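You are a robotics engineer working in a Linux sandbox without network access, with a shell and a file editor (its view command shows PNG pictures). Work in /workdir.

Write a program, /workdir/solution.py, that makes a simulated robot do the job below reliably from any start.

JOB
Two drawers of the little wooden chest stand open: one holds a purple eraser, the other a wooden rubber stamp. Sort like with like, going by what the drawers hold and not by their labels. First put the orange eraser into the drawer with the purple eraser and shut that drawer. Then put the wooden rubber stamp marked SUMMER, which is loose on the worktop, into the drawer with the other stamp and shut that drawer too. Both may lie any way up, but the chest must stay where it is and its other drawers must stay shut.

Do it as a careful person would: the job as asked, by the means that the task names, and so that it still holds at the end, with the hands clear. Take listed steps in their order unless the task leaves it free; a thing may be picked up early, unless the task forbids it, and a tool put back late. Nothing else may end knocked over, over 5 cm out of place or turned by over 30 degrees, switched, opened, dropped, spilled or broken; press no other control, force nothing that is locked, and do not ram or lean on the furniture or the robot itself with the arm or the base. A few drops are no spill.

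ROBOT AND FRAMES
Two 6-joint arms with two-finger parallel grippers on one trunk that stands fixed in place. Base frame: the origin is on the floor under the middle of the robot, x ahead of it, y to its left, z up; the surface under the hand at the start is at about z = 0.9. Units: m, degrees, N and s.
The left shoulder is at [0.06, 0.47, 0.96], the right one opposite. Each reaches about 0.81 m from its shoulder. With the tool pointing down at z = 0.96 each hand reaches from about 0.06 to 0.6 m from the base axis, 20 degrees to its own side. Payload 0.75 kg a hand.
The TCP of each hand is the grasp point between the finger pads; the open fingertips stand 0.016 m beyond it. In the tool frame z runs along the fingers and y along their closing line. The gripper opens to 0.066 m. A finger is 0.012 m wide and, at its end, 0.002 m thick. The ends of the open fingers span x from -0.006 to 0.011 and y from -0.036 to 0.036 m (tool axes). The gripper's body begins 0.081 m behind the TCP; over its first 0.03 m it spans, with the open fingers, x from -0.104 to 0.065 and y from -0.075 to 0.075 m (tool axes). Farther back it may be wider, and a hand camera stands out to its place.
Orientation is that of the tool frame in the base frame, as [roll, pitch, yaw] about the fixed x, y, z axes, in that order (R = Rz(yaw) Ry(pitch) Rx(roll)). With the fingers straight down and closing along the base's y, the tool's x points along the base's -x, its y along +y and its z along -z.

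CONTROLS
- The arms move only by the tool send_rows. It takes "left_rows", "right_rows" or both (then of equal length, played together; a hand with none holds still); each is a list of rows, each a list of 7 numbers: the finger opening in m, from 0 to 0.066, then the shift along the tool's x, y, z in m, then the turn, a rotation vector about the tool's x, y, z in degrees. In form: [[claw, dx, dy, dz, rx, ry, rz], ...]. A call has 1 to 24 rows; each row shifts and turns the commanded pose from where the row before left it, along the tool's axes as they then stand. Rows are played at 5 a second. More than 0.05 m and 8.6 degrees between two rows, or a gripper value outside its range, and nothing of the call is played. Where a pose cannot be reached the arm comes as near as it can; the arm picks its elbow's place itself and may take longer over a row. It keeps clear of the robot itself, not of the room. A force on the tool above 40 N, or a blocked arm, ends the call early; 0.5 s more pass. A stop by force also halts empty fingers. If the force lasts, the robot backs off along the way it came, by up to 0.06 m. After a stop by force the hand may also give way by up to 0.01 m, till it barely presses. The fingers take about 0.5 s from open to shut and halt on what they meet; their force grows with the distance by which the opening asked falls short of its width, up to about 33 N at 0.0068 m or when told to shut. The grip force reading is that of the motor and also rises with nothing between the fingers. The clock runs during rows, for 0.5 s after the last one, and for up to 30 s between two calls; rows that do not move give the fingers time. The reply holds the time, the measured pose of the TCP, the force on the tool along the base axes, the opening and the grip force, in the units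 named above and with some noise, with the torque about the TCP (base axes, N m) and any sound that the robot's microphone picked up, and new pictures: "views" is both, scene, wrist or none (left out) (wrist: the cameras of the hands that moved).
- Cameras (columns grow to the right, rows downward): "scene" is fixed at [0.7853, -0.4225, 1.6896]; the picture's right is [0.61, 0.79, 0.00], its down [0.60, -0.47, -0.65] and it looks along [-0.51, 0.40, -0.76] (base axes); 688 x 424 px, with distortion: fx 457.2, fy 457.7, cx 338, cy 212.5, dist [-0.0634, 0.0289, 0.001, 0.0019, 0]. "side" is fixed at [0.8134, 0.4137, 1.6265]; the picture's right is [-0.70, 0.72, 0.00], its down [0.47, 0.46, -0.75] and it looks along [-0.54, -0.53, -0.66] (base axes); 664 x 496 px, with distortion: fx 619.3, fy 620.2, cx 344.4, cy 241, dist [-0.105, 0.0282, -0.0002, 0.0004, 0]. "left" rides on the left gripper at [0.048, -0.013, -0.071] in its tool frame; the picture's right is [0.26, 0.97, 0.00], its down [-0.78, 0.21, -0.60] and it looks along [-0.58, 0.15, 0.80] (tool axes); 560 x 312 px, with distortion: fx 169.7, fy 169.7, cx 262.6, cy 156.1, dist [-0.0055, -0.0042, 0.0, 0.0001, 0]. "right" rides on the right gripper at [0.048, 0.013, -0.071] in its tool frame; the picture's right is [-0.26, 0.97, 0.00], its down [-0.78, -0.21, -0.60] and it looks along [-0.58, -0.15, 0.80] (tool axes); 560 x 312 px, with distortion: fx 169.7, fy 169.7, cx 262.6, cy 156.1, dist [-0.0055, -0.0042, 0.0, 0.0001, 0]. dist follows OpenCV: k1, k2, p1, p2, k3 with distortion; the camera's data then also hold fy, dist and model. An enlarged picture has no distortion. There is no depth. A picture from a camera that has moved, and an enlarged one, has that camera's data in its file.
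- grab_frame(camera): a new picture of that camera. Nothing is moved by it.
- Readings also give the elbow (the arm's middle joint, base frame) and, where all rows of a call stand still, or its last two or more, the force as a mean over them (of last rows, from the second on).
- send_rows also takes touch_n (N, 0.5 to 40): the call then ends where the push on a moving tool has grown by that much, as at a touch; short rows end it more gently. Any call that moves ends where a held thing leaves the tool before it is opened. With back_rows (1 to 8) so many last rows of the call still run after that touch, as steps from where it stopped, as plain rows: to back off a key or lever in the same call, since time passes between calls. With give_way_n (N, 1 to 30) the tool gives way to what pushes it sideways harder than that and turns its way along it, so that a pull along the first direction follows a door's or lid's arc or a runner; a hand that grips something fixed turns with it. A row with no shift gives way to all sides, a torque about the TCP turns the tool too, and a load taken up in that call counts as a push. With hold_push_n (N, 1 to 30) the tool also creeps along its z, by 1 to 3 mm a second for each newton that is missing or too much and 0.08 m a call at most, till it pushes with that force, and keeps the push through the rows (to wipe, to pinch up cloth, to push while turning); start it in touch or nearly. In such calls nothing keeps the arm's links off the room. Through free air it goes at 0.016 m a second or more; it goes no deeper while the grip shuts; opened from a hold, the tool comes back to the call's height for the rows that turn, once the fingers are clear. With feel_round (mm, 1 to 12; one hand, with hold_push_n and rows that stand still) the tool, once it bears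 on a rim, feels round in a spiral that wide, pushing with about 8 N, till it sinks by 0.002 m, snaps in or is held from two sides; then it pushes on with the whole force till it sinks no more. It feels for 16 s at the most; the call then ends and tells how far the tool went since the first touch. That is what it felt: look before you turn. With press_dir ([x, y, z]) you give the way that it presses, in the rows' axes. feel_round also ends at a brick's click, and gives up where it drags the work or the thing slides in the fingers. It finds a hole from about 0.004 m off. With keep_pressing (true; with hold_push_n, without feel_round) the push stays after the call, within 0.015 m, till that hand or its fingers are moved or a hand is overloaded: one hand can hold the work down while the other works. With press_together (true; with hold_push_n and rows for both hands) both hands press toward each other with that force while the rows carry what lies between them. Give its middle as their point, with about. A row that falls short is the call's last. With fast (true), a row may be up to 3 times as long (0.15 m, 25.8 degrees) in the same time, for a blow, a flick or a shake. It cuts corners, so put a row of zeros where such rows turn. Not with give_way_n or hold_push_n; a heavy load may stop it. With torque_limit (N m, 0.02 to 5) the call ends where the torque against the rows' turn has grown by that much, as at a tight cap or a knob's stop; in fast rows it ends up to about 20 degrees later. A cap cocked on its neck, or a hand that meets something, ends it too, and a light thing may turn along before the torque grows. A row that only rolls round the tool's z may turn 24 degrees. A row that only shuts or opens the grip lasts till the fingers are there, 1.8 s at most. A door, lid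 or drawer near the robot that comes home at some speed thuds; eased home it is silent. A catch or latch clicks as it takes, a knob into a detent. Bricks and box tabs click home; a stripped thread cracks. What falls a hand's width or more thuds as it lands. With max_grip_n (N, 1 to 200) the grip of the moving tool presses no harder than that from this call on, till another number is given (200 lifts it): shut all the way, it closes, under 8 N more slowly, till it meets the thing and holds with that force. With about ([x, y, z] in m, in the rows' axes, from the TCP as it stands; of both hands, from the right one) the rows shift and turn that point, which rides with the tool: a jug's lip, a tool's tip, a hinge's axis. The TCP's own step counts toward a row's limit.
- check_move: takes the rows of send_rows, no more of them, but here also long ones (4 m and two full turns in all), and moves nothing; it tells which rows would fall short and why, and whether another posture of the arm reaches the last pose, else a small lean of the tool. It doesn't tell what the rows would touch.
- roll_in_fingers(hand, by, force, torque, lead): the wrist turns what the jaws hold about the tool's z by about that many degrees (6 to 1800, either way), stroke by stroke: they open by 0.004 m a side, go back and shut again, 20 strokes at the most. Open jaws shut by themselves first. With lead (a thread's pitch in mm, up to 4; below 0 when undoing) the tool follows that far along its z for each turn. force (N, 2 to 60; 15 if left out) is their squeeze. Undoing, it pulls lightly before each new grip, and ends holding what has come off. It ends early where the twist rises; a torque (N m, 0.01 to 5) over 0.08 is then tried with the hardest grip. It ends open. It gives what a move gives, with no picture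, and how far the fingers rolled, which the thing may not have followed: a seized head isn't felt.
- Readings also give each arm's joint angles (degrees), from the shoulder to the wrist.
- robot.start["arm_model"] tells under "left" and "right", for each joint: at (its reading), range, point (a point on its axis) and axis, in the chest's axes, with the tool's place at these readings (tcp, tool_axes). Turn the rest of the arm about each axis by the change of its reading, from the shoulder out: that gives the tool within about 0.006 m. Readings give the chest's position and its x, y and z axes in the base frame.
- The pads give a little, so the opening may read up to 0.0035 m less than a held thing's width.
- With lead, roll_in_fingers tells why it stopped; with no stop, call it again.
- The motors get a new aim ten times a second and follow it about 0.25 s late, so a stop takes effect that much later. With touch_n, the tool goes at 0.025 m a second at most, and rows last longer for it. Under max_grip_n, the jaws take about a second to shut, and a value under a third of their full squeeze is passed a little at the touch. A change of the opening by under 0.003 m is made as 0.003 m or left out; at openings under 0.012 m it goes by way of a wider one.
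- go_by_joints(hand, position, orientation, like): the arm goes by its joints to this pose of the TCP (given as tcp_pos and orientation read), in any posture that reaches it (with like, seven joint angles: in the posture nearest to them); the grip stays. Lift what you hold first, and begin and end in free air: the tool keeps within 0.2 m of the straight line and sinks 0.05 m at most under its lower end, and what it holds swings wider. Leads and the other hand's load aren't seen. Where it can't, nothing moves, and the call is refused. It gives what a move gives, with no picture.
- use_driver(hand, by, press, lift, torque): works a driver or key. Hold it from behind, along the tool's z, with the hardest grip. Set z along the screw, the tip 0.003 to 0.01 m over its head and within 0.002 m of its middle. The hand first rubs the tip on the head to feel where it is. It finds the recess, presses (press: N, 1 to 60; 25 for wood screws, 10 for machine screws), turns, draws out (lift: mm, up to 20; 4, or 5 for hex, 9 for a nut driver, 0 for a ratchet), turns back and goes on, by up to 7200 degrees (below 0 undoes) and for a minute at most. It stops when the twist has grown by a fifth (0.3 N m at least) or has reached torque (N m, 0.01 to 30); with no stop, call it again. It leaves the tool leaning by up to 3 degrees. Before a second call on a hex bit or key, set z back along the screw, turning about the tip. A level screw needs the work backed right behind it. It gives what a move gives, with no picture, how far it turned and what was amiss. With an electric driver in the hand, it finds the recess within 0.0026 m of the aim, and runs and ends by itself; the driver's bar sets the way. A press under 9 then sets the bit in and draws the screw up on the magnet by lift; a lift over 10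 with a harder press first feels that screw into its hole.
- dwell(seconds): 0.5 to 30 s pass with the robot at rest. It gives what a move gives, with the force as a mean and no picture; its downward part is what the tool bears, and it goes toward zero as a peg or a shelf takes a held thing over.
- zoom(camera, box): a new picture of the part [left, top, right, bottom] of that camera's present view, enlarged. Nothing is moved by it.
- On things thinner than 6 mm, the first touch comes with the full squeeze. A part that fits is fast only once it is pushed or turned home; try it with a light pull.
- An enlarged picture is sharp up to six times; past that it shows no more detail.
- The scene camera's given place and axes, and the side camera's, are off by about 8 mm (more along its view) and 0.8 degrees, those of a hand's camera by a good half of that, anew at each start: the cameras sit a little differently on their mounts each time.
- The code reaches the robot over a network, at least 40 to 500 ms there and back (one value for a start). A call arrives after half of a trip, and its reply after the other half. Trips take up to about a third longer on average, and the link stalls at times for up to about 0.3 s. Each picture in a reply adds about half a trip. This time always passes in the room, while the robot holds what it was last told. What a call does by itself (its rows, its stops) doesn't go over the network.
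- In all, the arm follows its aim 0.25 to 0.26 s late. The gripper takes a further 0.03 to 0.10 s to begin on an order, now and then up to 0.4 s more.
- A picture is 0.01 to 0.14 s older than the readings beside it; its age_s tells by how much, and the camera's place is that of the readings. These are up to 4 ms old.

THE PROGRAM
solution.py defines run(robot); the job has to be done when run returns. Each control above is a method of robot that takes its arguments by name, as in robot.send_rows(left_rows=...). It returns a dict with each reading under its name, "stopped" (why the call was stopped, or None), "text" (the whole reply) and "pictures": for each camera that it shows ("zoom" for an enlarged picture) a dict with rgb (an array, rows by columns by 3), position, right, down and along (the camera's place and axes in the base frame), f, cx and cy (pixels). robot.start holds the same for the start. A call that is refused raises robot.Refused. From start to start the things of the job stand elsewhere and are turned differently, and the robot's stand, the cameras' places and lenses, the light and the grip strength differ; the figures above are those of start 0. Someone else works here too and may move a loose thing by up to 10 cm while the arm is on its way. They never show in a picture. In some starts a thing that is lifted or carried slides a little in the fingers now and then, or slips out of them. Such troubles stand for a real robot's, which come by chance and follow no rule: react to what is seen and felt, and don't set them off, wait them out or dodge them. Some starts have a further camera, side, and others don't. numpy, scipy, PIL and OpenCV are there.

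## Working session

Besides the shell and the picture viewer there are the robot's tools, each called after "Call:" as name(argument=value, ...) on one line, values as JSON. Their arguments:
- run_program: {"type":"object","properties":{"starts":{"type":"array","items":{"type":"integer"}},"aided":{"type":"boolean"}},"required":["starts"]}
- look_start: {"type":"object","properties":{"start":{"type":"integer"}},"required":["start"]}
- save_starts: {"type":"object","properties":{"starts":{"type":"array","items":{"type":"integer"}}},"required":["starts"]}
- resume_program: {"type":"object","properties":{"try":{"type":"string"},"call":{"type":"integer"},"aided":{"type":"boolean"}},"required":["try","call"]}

Start 0 reads:
t: 0.0
left_tcp_pos: [0.2662, 0.1176, 1.1841]
left_orientation: [179.4, -0.3, 180.0]
left_force: [-0.7, 0.5, -0.3]
left_torque: [-0.04, 0.0, 0.0]
left_grip_width: 0.0659
left_finger_force: 0.1
left_joint angles: [59.7, 19.9, 0.0, 37.4, 0.0, 123.4, 59.6]
left_elbow: [0.1401, 0.333, 1.2221]
right_tcp_pos: [0.2671, -0.1144, 1.1841]
right_orientation: [-179.4, -0.3, -180.0]
right_force: [-0.6, -0.2, -0.4]
right_torque: [0.06, 0.02, 0.01]
right_grip_width: 0.0659
right_finger_force: 0.0
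right_joint angles: [59.8, 21.2, 0.0, 35.3, 0.0, 124.2, 59.7]
right_elbow: [0.1421, -0.328, 1.2178]
chest position: [-0.0001, 0.0001, 0.96]
chest axes: [[1.0, -0.0002, 0.0], [0.0002, 1.0, 0.0], [0.0, 0.0, 1.0]]
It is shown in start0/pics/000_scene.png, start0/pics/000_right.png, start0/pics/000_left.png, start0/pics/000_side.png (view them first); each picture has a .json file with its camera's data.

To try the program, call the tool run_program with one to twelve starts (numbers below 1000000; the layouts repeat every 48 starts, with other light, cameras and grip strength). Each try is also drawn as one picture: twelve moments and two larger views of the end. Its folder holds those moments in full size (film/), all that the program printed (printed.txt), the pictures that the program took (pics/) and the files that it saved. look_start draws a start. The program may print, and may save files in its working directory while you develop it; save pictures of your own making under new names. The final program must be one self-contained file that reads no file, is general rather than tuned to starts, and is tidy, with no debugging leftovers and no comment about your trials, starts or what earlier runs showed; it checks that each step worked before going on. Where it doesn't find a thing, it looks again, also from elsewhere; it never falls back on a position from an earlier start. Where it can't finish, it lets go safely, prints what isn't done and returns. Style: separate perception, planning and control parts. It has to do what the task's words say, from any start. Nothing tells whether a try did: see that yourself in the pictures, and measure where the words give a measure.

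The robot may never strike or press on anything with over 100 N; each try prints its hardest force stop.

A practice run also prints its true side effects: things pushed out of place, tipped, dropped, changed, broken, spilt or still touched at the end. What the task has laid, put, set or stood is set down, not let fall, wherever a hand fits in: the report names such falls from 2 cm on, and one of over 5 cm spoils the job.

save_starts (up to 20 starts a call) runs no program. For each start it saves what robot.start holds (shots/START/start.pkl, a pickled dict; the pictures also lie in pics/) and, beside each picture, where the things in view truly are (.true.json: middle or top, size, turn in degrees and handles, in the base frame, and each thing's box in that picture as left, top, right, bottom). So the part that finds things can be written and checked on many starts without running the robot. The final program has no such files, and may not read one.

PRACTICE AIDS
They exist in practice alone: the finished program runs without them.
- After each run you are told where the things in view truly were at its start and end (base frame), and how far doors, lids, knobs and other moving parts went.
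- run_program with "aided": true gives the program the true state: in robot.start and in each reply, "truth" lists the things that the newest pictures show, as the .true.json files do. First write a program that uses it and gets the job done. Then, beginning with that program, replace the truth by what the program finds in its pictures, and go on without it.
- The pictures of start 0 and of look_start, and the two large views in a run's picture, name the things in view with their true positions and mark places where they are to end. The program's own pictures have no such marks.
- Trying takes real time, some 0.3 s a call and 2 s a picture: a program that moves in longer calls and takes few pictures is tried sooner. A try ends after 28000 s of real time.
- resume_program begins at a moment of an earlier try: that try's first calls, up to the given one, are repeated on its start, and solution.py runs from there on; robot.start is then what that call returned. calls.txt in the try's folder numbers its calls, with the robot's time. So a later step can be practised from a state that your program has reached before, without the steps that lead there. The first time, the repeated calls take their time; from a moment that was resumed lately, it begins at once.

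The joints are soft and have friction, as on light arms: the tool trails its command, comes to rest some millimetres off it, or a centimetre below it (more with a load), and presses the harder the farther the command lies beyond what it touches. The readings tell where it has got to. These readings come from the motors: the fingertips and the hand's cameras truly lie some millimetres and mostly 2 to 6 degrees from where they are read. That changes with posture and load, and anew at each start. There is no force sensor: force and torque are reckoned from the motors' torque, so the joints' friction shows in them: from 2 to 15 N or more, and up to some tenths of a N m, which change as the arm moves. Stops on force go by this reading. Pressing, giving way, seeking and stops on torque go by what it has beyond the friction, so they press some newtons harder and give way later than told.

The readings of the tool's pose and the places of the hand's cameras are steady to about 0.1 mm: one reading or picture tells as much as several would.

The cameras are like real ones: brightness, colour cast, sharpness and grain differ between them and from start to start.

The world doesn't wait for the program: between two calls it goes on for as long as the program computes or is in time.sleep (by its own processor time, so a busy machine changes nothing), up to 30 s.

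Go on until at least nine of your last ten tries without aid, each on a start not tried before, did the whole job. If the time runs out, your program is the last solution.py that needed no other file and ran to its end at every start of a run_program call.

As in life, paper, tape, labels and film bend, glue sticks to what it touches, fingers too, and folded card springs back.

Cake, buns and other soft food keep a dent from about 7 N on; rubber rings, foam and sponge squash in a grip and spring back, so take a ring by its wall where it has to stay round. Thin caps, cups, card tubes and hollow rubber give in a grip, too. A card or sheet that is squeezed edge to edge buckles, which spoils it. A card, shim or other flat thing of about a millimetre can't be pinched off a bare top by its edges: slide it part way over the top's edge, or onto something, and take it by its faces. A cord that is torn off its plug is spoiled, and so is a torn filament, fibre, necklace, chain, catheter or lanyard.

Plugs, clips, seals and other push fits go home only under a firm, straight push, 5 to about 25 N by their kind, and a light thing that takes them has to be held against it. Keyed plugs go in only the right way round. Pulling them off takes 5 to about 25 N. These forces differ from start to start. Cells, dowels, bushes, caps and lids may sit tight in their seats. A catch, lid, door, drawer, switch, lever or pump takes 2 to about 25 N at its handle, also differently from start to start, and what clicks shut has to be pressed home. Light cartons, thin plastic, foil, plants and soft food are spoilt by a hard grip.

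```bash
cd /workdir && ls -laR . | head -50 && nproc && free -g && python3 -c "import numpy, scipy, cv2, PIL; print(numpy.__version__, scipy.__version__, cv2.__version__, PIL.__version__)"; python3 --version; pip list 2>/dev/null
```

```text
.:
total 16
drwxr-xr-x  4 agent agent 4096 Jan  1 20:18 .
drwxr-xr-x 22 root  root  4096 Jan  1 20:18 ..
drwxr-xr-x  2 agent agent 4096 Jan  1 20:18 pics
drwxr-xr-x  3 agent agent 4096 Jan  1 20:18 start0

./pics:
total 8
drwxr-xr-x 2 agent agent 4096 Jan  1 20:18 .
drwxr-xr-x 4 agent agent 4096 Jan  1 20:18 ..

./start0:
total 12
drwxr-xr-x 3 agent agent 4096 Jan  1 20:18 .
drwxr-xr-x 4 agent agent 4096 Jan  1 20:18 ..
drwxr-xr-x 2 agent agent 4096 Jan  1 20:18 pics

./start0/pics:
total 1508
drwxr-xr-x 2 agent agent   4096 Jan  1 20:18 .
drwxr-xr-x 3 agent agent   4096 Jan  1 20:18 ..
-rw-r--r-- 1 agent agent    270 Jan  1  1970 000_left.json
-rw-r--r-- 1 agent agent 300978 Jan  1  1970 000_left.png
-rw-r--r-- 1 agent agent    273 Jan  1  1970 000_right.json
-rw-r--r-- 1 agent agent 285304 Jan  1  1970 000_right.png
-rw-r--r-- 1 agent agent    274 Jan  1  1970 000_scene.json
-rw-r--r-- 1 agent agent 425527 Jan  1  1970 000_scene.png
-rw-r--r-- 1 agent agent    276 Jan  1  1970 000_side.json
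-rw-r--r-- 1 agent agent 502781 Jan  1  1970 000_side.png
2
               total        used        free      shared  buff/cache   available
Mem:               3           0           3           0           0           3
Swap:              0           0           0
2.3.5 1.16.1 4.12.0 12.3.0
Python 3.13.15
```

View /workdir/start0/pics/000_scene.png

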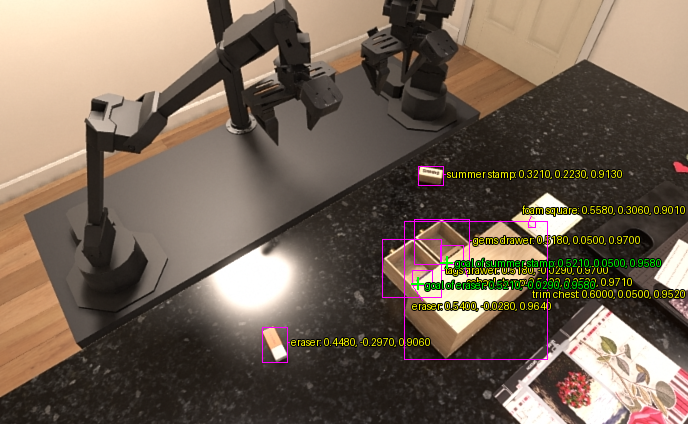

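View /workdir/start0/pics/000_right.png

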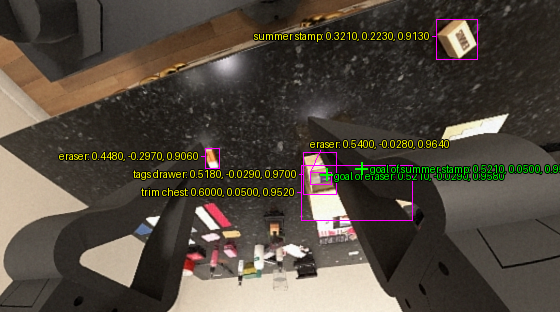

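View /workdir/start0/pics/000_left.png

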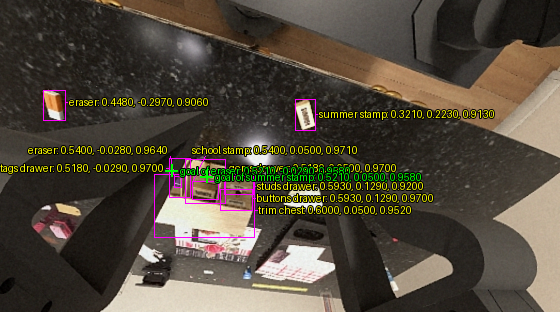

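View /workdir/start0/pics/000_side.png

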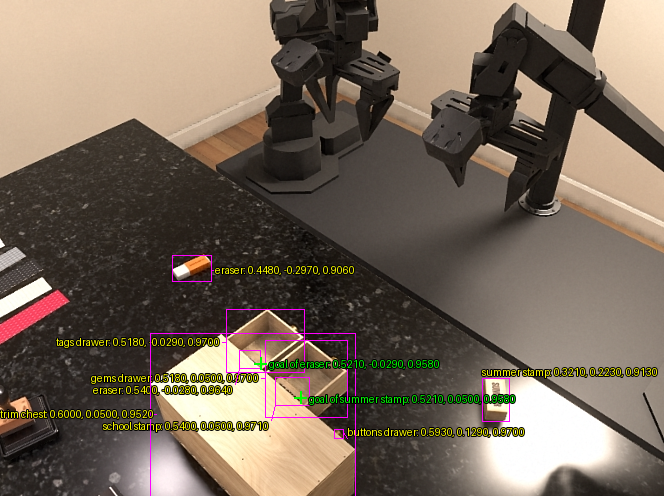

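Call:
save_starts(starts=[0,1,2,3,4,5,6,7,8,9,10,11,12,13,14,15,16,17,18,19])

```text
shots/0: start.pkl, pics/000_scene.true.json, pics/000_right.true.json, pics/000_left.true.json, pics/000_side.true.json
shots/1: start.pkl, pics/000_scene.true.json, pics/000_right.true.json, pics/000_left.true.json, pics/000_side.true.json
shots/2: start.pkl, pics/000_scene.true.json, pics/000_right.true.json, pics/000_left.true.json, pics/000_side.true.json
shots/3: start.pkl, pics/000_scene.true.json, pics/000_right.true.json, pics/000_left.true.json, pics/000_side.true.json
shots/4: start.pkl, pics/000_scene.true.json, pics/000_right.true.json, pics/000_left.true.json, pics/000_side.true.json
shots/5: start.pkl, pics/000_scene.true.json, pics/000_right.true.json, pics/000_left.true.json, pics/000_side.true.json
shots/6: start.pkl, pics/000_scene.true.json, pics/000_right.true.json, pics/000_left.true.json, pics/000_side.true.json
shots/7: start.pkl, pics/000_scene.true.json, pics/000_right.true.json, pics/000_left.true.json, pics/000_side.true.json
shots/8: start.pkl, pics/000_scene.true.json, pics/000_right.true.json, pics/000_left.true.json, pics/000_side.true.json
shots/9: start.pkl, pics/000_scene.true.json, pics/000_right.true.json, pics/000_left.true.json, pics/000_side.true.json
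shots/10: start.pkl, pics/000_scene.true.json, pics/000_right.true.json, pics/000_left.true.json, pics/000_side.true.json
shots/11: start.pkl, pics/000_scene.true.json, pics/000_right.true.json, pics/000_left.true.json, pics/000_side.true.json
shots/12: start.pkl, pics/000_scene.true.json, pics/000_right.true.json, pics/000_left.true.json, pics/000_side.true.json
shots/13: start.pkl, pics/000_scene.true.json, pics/000_right.true.json, pics/000_left.true.json, pics/000_side.true.json
shots/14: start.pkl, pics/000_scene.true.json, pics/000_right.true.json, pics/000_left.true.json, pics/000_side.true.json
shots/15: start.pkl, pics/000_scene.true.json, pics/000_right.true.json, pics/000_left.true.json, pics/000_side.true.json
shots/16: start.pkl, pics/000_scene.true.json, pics/000_right.true.json, pics/000_left.true.json, pics/000_side.true.json
shots/17: start.pkl, pics/000_scene.true.json, pics/000_right.true.json, pics/000_left.true.json, pics/000_side.true.json
shots/18: start.pkl, pics/000_scene.true.json, pics/000_right.true.json, pics/000_left.true.json, pics/000_side.true.json
shots/19: start.pkl, pics/000_scene.true.json, pics/000_right.true.json, pics/000_left.true.json, pics/000_side.true.json
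```

```bash
cd /workdir && cat start0/pics/*.json; ls -R shots | head -40
```

```text
{"position": [0.2176, 0.1035, 1.2566], "right": [-0.255, 0.9669, 0.01], "down": [0.7791, 0.1994, 0.5942], "along": [0.5725, 0.1594, -0.8043], "f": 169.7, "cx": 262.6, "cy": 156.1, "fy": 169.7, "dist": [-0.0055, -0.0042, 0.0, 0.0001, 0], "model": "radial", "age_s": 0.03}{"position": [0.218, -0.1016, 1.2557], "right": [0.256, 0.9666, -0.0127], "down": [0.7793, -0.1986, 0.5944], "along": [0.572, -0.1621, -0.804], "f": 169.7, "cx": 262.6, "cy": 156.1, "fy": 169.7, "dist": [-0.0055, -0.0042, 0.0, 0.0001, 0], "model": "radial", "age_s": 0.037}{"position": [0.7853, -0.4225, 1.6896], "right": [0.6143, 0.7891, 0.0], "down": [0.6002, -0.4672, -0.6492], "along": [-0.5123, 0.3988, -0.7606], "f": 457.2, "cx": 338.0, "cy": 212.5, "fy": 457.7, "dist": [-0.0634, 0.0289, 0.001, 0.0019, 0], "model": "radial", "age_s": 0.12}{"position": [0.8134, 0.4137, 1.6265], "right": [-0.6982, 0.7159, 0.0], "down": [0.4695, 0.4579, -0.7549], "along": [-0.5404, -0.5271, -0.6558], "f": 619.3, "cx": 344.4, "cy": 241.0, "fy": 620.2, "dist": [-0.105, 0.0282, -0.0002, 0.0004, 0], "model": "radial", "age_s": 0.074}shots:
0
1
10
11
12
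13
14
15
16
17
18
19
2
3
4
5
6
7
8
9

shots/0:
pics
start.pkl

shots/0/pics:
000_left.json
000_left.png
000_left.true.json
000_right.json
000_right.png
000_right.true.json
000_scene.json
000_scene.png
000_scene.true.json
000_side.json
000_side.png
000_side.true.json
```

Call:
save_starts(starts=[20,21,22,23,24,25,26,27,28,29,30,31,32,33,34,35])

```text
shots/20: start.pkl, pics/000_scene.true.json, pics/000_right.true.json, pics/000_left.true.json, pics/000_side.true.json
shots/21: start.pkl, pics/000_scene.true.json, pics/000_right.true.json, pics/000_left.true.json, pics/000_side.true.json
shots/22: start.pkl, pics/000_scene.true.json, pics/000_right.true.json, pics/000_left.true.json, pics/000_side.true.json
shots/23: start.pkl, pics/000_scene.true.json, pics/000_right.true.json, pics/000_left.true.json, pics/000_side.true.json
shots/24: start.pkl, pics/000_scene.true.json, pics/000_right.true.json, pics/000_left.true.json, pics/000_side.true.json
shots/25: start.pkl, pics/000_scene.true.json, pics/000_right.true.json, pics/000_left.true.json, pics/000_side.true.json
shots/26: start.pkl, pics/000_scene.true.json, pics/000_right.true.json, pics/000_left.true.json, pics/000_side.true.json
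shots/27: start.pkl, pics/000_scene.true.json, pics/000_right.true.json, pics/000_left.true.json, pics/000_side.true.json
shots/28: start.pkl, pics/000_scene.true.json, pics/000_right.true.json, pics/000_left.true.json, pics/000_side.true.json
shots/29: start.pkl, pics/000_scene.true.json, pics/000_right.true.json, pics/000_left.true.json, pics/000_side.true.json
shots/30: start.pkl, pics/000_scene.true.json, pics/000_right.true.json, pics/000_left.true.json, pics/000_side.true.json
shots/31: start.pkl, pics/000_scene.true.json, pics/000_right.true.json, pics/000_left.true.json, pics/000_side.true.json
shots/32: start.pkl, pics/000_scene.true.json, pics/000_right.true.json, pics/000_left.true.json, pics/000_side.true.json
shots/33: start.pkl, pics/000_scene.true.json, pics/000_right.true.json, pics/000_left.true.json, pics/000_side.true.json
shots/34: start.pkl, pics/000_scene.true.json, pics/000_right.true.json, pics/000_left.true.json, pics/000_side.true.json
shots/35: start.pkl, pics/000_scene.true.json, pics/000_right.true.json, pics/000_left.true.json, pics/000_side.true.json
```

```bash
cd /workdir && cat shots/0/pics/000_scene.true.json; echo; python3 -c "
import pickle
d=pickle.load(open('shots/0/start.pkl','rb'))
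for k,v in d.items():
    if k=='pictures':
        for c,p in v.items():
            print(c,{a:(b if a!='rgb' else b.shape) for a,b in p.items()})
    else: print(k,':',v)
"
```

```text
{"time_s": 0.0, "things": [{"name": "eraser", "centre": [0.448, -0.297, 0.906], "size": [0.062, 0.022, 0.012], "yaw": -9.0, "tilt": 0, "foot_top_z": [0.9, 0.912], "box": [262, 327, 287, 362]}, {"name": "inside of the tags drawer", "top": [0.521, -0.029, 0.958], "size": [0.062, 0.092], "yaw": -90.0}, {"name": "tags drawer", "centre": [0.518, -0.029, 0.97], "handles": [[0.457, -0.029, 0.97]], "moves": "slides", "axis": [-1.0, 0.0, 0.0], "now": 0.075, "shut_open": [0.0, 0.075], "box": [382, 239, 441, 297]}, {"name": "summer stamp", "centre": [0.321, 0.223, 0.913], "size": [0.054, 0.028, 0.026], "yaw": 38.0, "tilt": 0, "foot_top_z": [0.9, 0.926], "box": [418, 166, 443, 185]}, {"name": "inside of the gems drawer", "top": [0.521, 0.05, 0.958], "size": [0.062, 0.092], "yaw": -90.0}, {"name": "gems drawer", "centre": [0.518, 0.05, 0.97], "handles": [[0.457, 0.05, 0.97]], "moves": "slides", "axis": [-1.0, 0.0, 0.0], "now": 0.075, "shut_open": [0.0, 0.075], "box": [414, 219, 469, 264]}, {"name": "school stamp", "centre": [0.54, 0.05, 0.971], "size": [0.054, 0.028, 0.026], "yaw": -90.0, "tilt": 0, "foot_top_z": [0.958, 0.984], "box": [440, 245, 463, 262]}, {"name": "eraser", "centre": [0.54, -0.028, 0.964], "size": [0.062, 0.022, 0.012], "yaw": -90.0, "tilt": 0, "foot_top_z": [0.958, 0.969], "box": [412, 270, 432, 285]}, {"name": "buttons drawer", "centre": [0.593, 0.129, 0.97], "handles": [[0.532, 0.129, 0.97]], "moves": "slides", "axis": [-1.0, 0.0, 0.0], "now": 0.0, "shut_open": [0.0, 0.075]}, {"name": "trim chest", "centre": [0.6, 0.05, 0.952], "size": [0.24, 0.11, 0.104], "yaw": -90.0, "tilt":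 0, "foot_top_z": [0.9, 1.004], "box": [404, 221, 547, 359]}, {"name": "studs drawer", "centre": [0.593, 0.129, 0.92], "handles": [[0.532, 0.129, 0.92]], "moves": "slides", "axis": [-1.0, 0.0, 0.0], "now": 0.0, "shut_open": [0.0, 0.075]}, {"name": "foam square", "centre": [0.558, 0.306, 0.901], "size": [0.012, 0.012, 0.002], "yaw": -90.0, "tilt": 0, "foot_top_z": [0.9, 0.903], "box": [528, 221, 535, 227]}]}
stopped : None
text : t: 0.0
left_tcp_pos: [0.2662, 0.1176, 1.1841]
left_orientation: [179.4, -0.3, 180.0]
left_force: [-0.7, 0.5, -0.3]
left_torque: [-0.04, 0.0, 0.0]
left_grip_width: 0.0659
left_finger_force: 0.1
left_joint angles: [59.7, 19.9, 0.0, 37.4, 0.0, 123.4, 59.6]
left_elbow: [0.1401, 0.333, 1.2221]
right_tcp_pos: [0.2671, -0.1144, 1.1841]
right_orientation: [-179.4, -0.3, -180.0]
right_force: [-0.6, -0.2, -0.4]
right_torque: [0.06, 0.02, 0.01]
right_grip_width: 0.0659
right_finger_force: 0.0
right_joint angles: [59.8, 21.2, 0.0, 35.3, 0.0, 124.2, 59.7]
right_elbow: [0.1421, -0.328, 1.2178]
chest position: [-0.0001, 0.0001, 0.96]
chest axes: [[1.0, -0.0002, 0.0], [0.0002, 1.0, 0.0], [0.0, 0.0, 1.0]]
t : 0.0
left_tcp_pos : [0.2662, 0.1176, 1.1841]
left_orientation : [179.4, -0.3, 180.0]
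left_force : [-0.7, 0.5, -0.3]
left_torque : [-0.04, 0.0, 0.0]
left_grip_width : 0.0659
left_finger_force : 0.1
left_joint angles : [59.7, 19.9, 0.0, 37.4, 0.0, 123.4, 59.6]
left_elbow : [0.1401, 0.333, 1.2221]
right_tcp_pos : [0.2671, -0.1144, 1.1841]
right_orientation : [-179.4, -0.3, -180.0]
right_force : [-0.6, -0.2, -0.4]
right_torque : [0.06, 0.02, 0.01]
right_grip_width : 0.0659
right_finger_force : 0.0
right_joint angles : [59.8, 21.2, 0.0, 35.3, 0.0, 124.2, 59.7]
right_elbow : [0.1421, -0.328, 1.2178]
chest position : [-0.0001, 0.0001, 0.96]
chest axes : [[1.0, -0.0002, 0.0], [0.0002, 1.0, 0.0], [0.0, 0.0, 1.0]]
scene {'position': array([ 0.7853, -0.4225,  1.6896]), 'right': array([0.6143, 0.7891, 0.    ]), 'down': array([ 0.6002, -0.4672, -0.6492]), 'along': array([-0.5123,  0.3988, -0.7606]), 'f': 457.2, 'cx': 338.0, 'cy': 212.5, 'fy': 457.7, 'dist': array([-0.0634,  0.0289,  0.001 ,  0.0019,  0.    ]), 'model': 'radial', 'age_s': 0.12, 'rgb': (424, 688, 3)}
right {'position': array([ 0.218 , -0.1016,  1.2557]), 'right': array([ 0.256 ,  0.9666, -0.0127]), 'down': array([ 0.7793, -0.1986,  0.5944]), 'along': array([ 0.572 , -0.1621, -0.804 ]), 'f': 169.7, 'cx': 262.6, 'cy': 156.1, 'fy': 169.7, 'dist': array([-0.0055, -0.0042,  0.    ,  0.0001,  0.    ]), 'model': 'radial', 'age_s': 0.037, 'rgb': (312, 560, 3)}
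left {'position': array([0.2176, 0.1035, 1.2566]), 'right': array([-0.255 ,  0.9669,  0.01  ]), 'down': array([0.7791, 0.1994, 0.5942]), 'along': array([ 0.5725,  0.1594, -0.8043]), 'f': 169.7, 'cx': 262.6, 'cy': 156.1, 'fy': 169.7, 'dist': array([-0.0055, -0.0042,  0.    ,  0.0001,  0.    ]), 'model': 'radial', 'age_s': 0.03, 'rgb': (312, 560, 3)}
side {'position': array([0.8134, 0.4137, 1.6265]), 'right': array([-0.6982,  0.7159,  0.    ]), 'down': array([ 0.4695,  0.4579, -0.7549]), 'along': array([-0.5404, -0.5271, -0.6558]), 'f': 619.3, 'cx': 344.4, 'cy': 241.0, 'fy': 620.2, 'dist': array([-0.105 ,  0.0282, -0.0002,  0.0004,  0.    ]), 'model': 'radial', 'age_s': 0.074, 'rgb': (496, 664, 3)}
arm_model : {'left': {'at': [59.69, 19.91, 0.0, 37.39, -0.03, 123.36, 59.61], 'range': [[-175.0, 175.0], [-104.0, 70.0], [0.0, 0.0], [2.0, 178.0], [-175.0, 175.0], [-105.0, 126.0], [-175.0, 175.0]], 'point': [[0.06, 0.47, -0.048], [0.06, 0.47, 0.0], [0.06, 0.47, 0.0], [0.1398, 0.3335, 0.2618], [0.2247, 0.1881, 0.3698], [0.2672, 0.1155, 0.4238], [0.2666, 0.1166, 0.3191]], 'axis': [[0.0, 0.0, -1.0], [0.8633, 0.5046, 0.0], [0.0, 0.0, 0.0], [0.8633, 0.5046, 0.0], [-0.4247, 0.7265, -0.5402], [0.8632, 0.5049, 0.0004], [0.0055, -0.0102, 0.9999]], 'slides': [False, False, False, False, False, False, False], 'tcp': [0.2662, 0.1175, 0.2241], 'tool_axes': [[-1.0, 0.0003, 0.0047], [0.0004, 0.9999, 0.0102], [-0.0047, 0.0102, -0.9999]]}, 'right': {'at': [59.79, 21.19, 0.0, 35.27, -0.01, 124.23, 59.71], 'range': [[-175.0, 175.0], [-104.0, 70.0], [0.0, 0.0], [2.0, 178.0], [-175.0, 175.0], [-105.0, 126.0], [-175.0, 175.0]], 'point': [[0.06, -0.47, -0.0481], [0.06, -0.47, 0.0], [0.06, -0.47, 0.0], [0.1425, -0.3283, 0.2582], [0.2264, -0.1843, 0.3687], [0.2683, -0.1122, 0.424], [0.2677, -0.1133, 0.3192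]], 'axis': [[0.0, 0.0, 1.0], [-0.8642, 0.5031, 0.0], [0.0, 0.0, 0.0], [-0.8642, 0.5031, 0.0], [0.4193, 0.7203, 0.5526], [-0.8641, 0.5032, -0.0002], [-0.0059, -0.0105, -0.9999]], 'slides': [False, False, False, False, False, False, False], 'tcp': [0.2672, -0.1143, 0.2242], 'tool_axes': [[-1.0, -0.0004, 0.0051], [-0.0005, 0.9999, -0.0105], [-0.0051, -0.0105, -0.9999]]}}
```

```bash
mkdir -p /workdir/dev && cd /workdir && cat > dev/summ.py <<'E'
import json,glob,pickle,sys
for s in range(48):
    try: d=pickle.load(open(f'shots/{s}/start.pkl','rb'))
    except: continue
    th={}
    for f in glob.glob(f'shots/{s}/pics/*.true.json'):
        for t in json.load(open(f))['things']:
            k=(t['name'],tuple(t.get('centre',t.get('top'))))
            th[k]=t
    print('==',s,[c for c in ('scene','side') if c in d], d['scene']['position'], d['scene']['rgb'].shape, d['left']['rgb'].shape, d['left_tcp_pos'],d['right_tcp_pos'],d['chest position'])
    for k,t in sorted(th.items()):
        if t['name'].startswith('inside'): continue
        if 'drawer' in t['name'] and t['now']==0: continue
        print('   ',t['name'],k[1],t.get('size',''),t.get('yaw',''),t.get('tilt',''),t.get('now',''), t.get('foot_top_z',''))
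E
python3 dev/summ.py
```

```text
Traceback (most recent call last):
  File "/workdir/dev/summ.py", line 10, in <module>
    print('==',s,[c for c in ('scene','side') if c in d], d['scene']['position'], d['scene']['rgb'].shape, d['left']['rgb'].shape, d['left_tcp_pos'],d['right_tcp_pos'],d['chest position'])
                                                          ~^^^^^^^^^
KeyError: 'scene'
```

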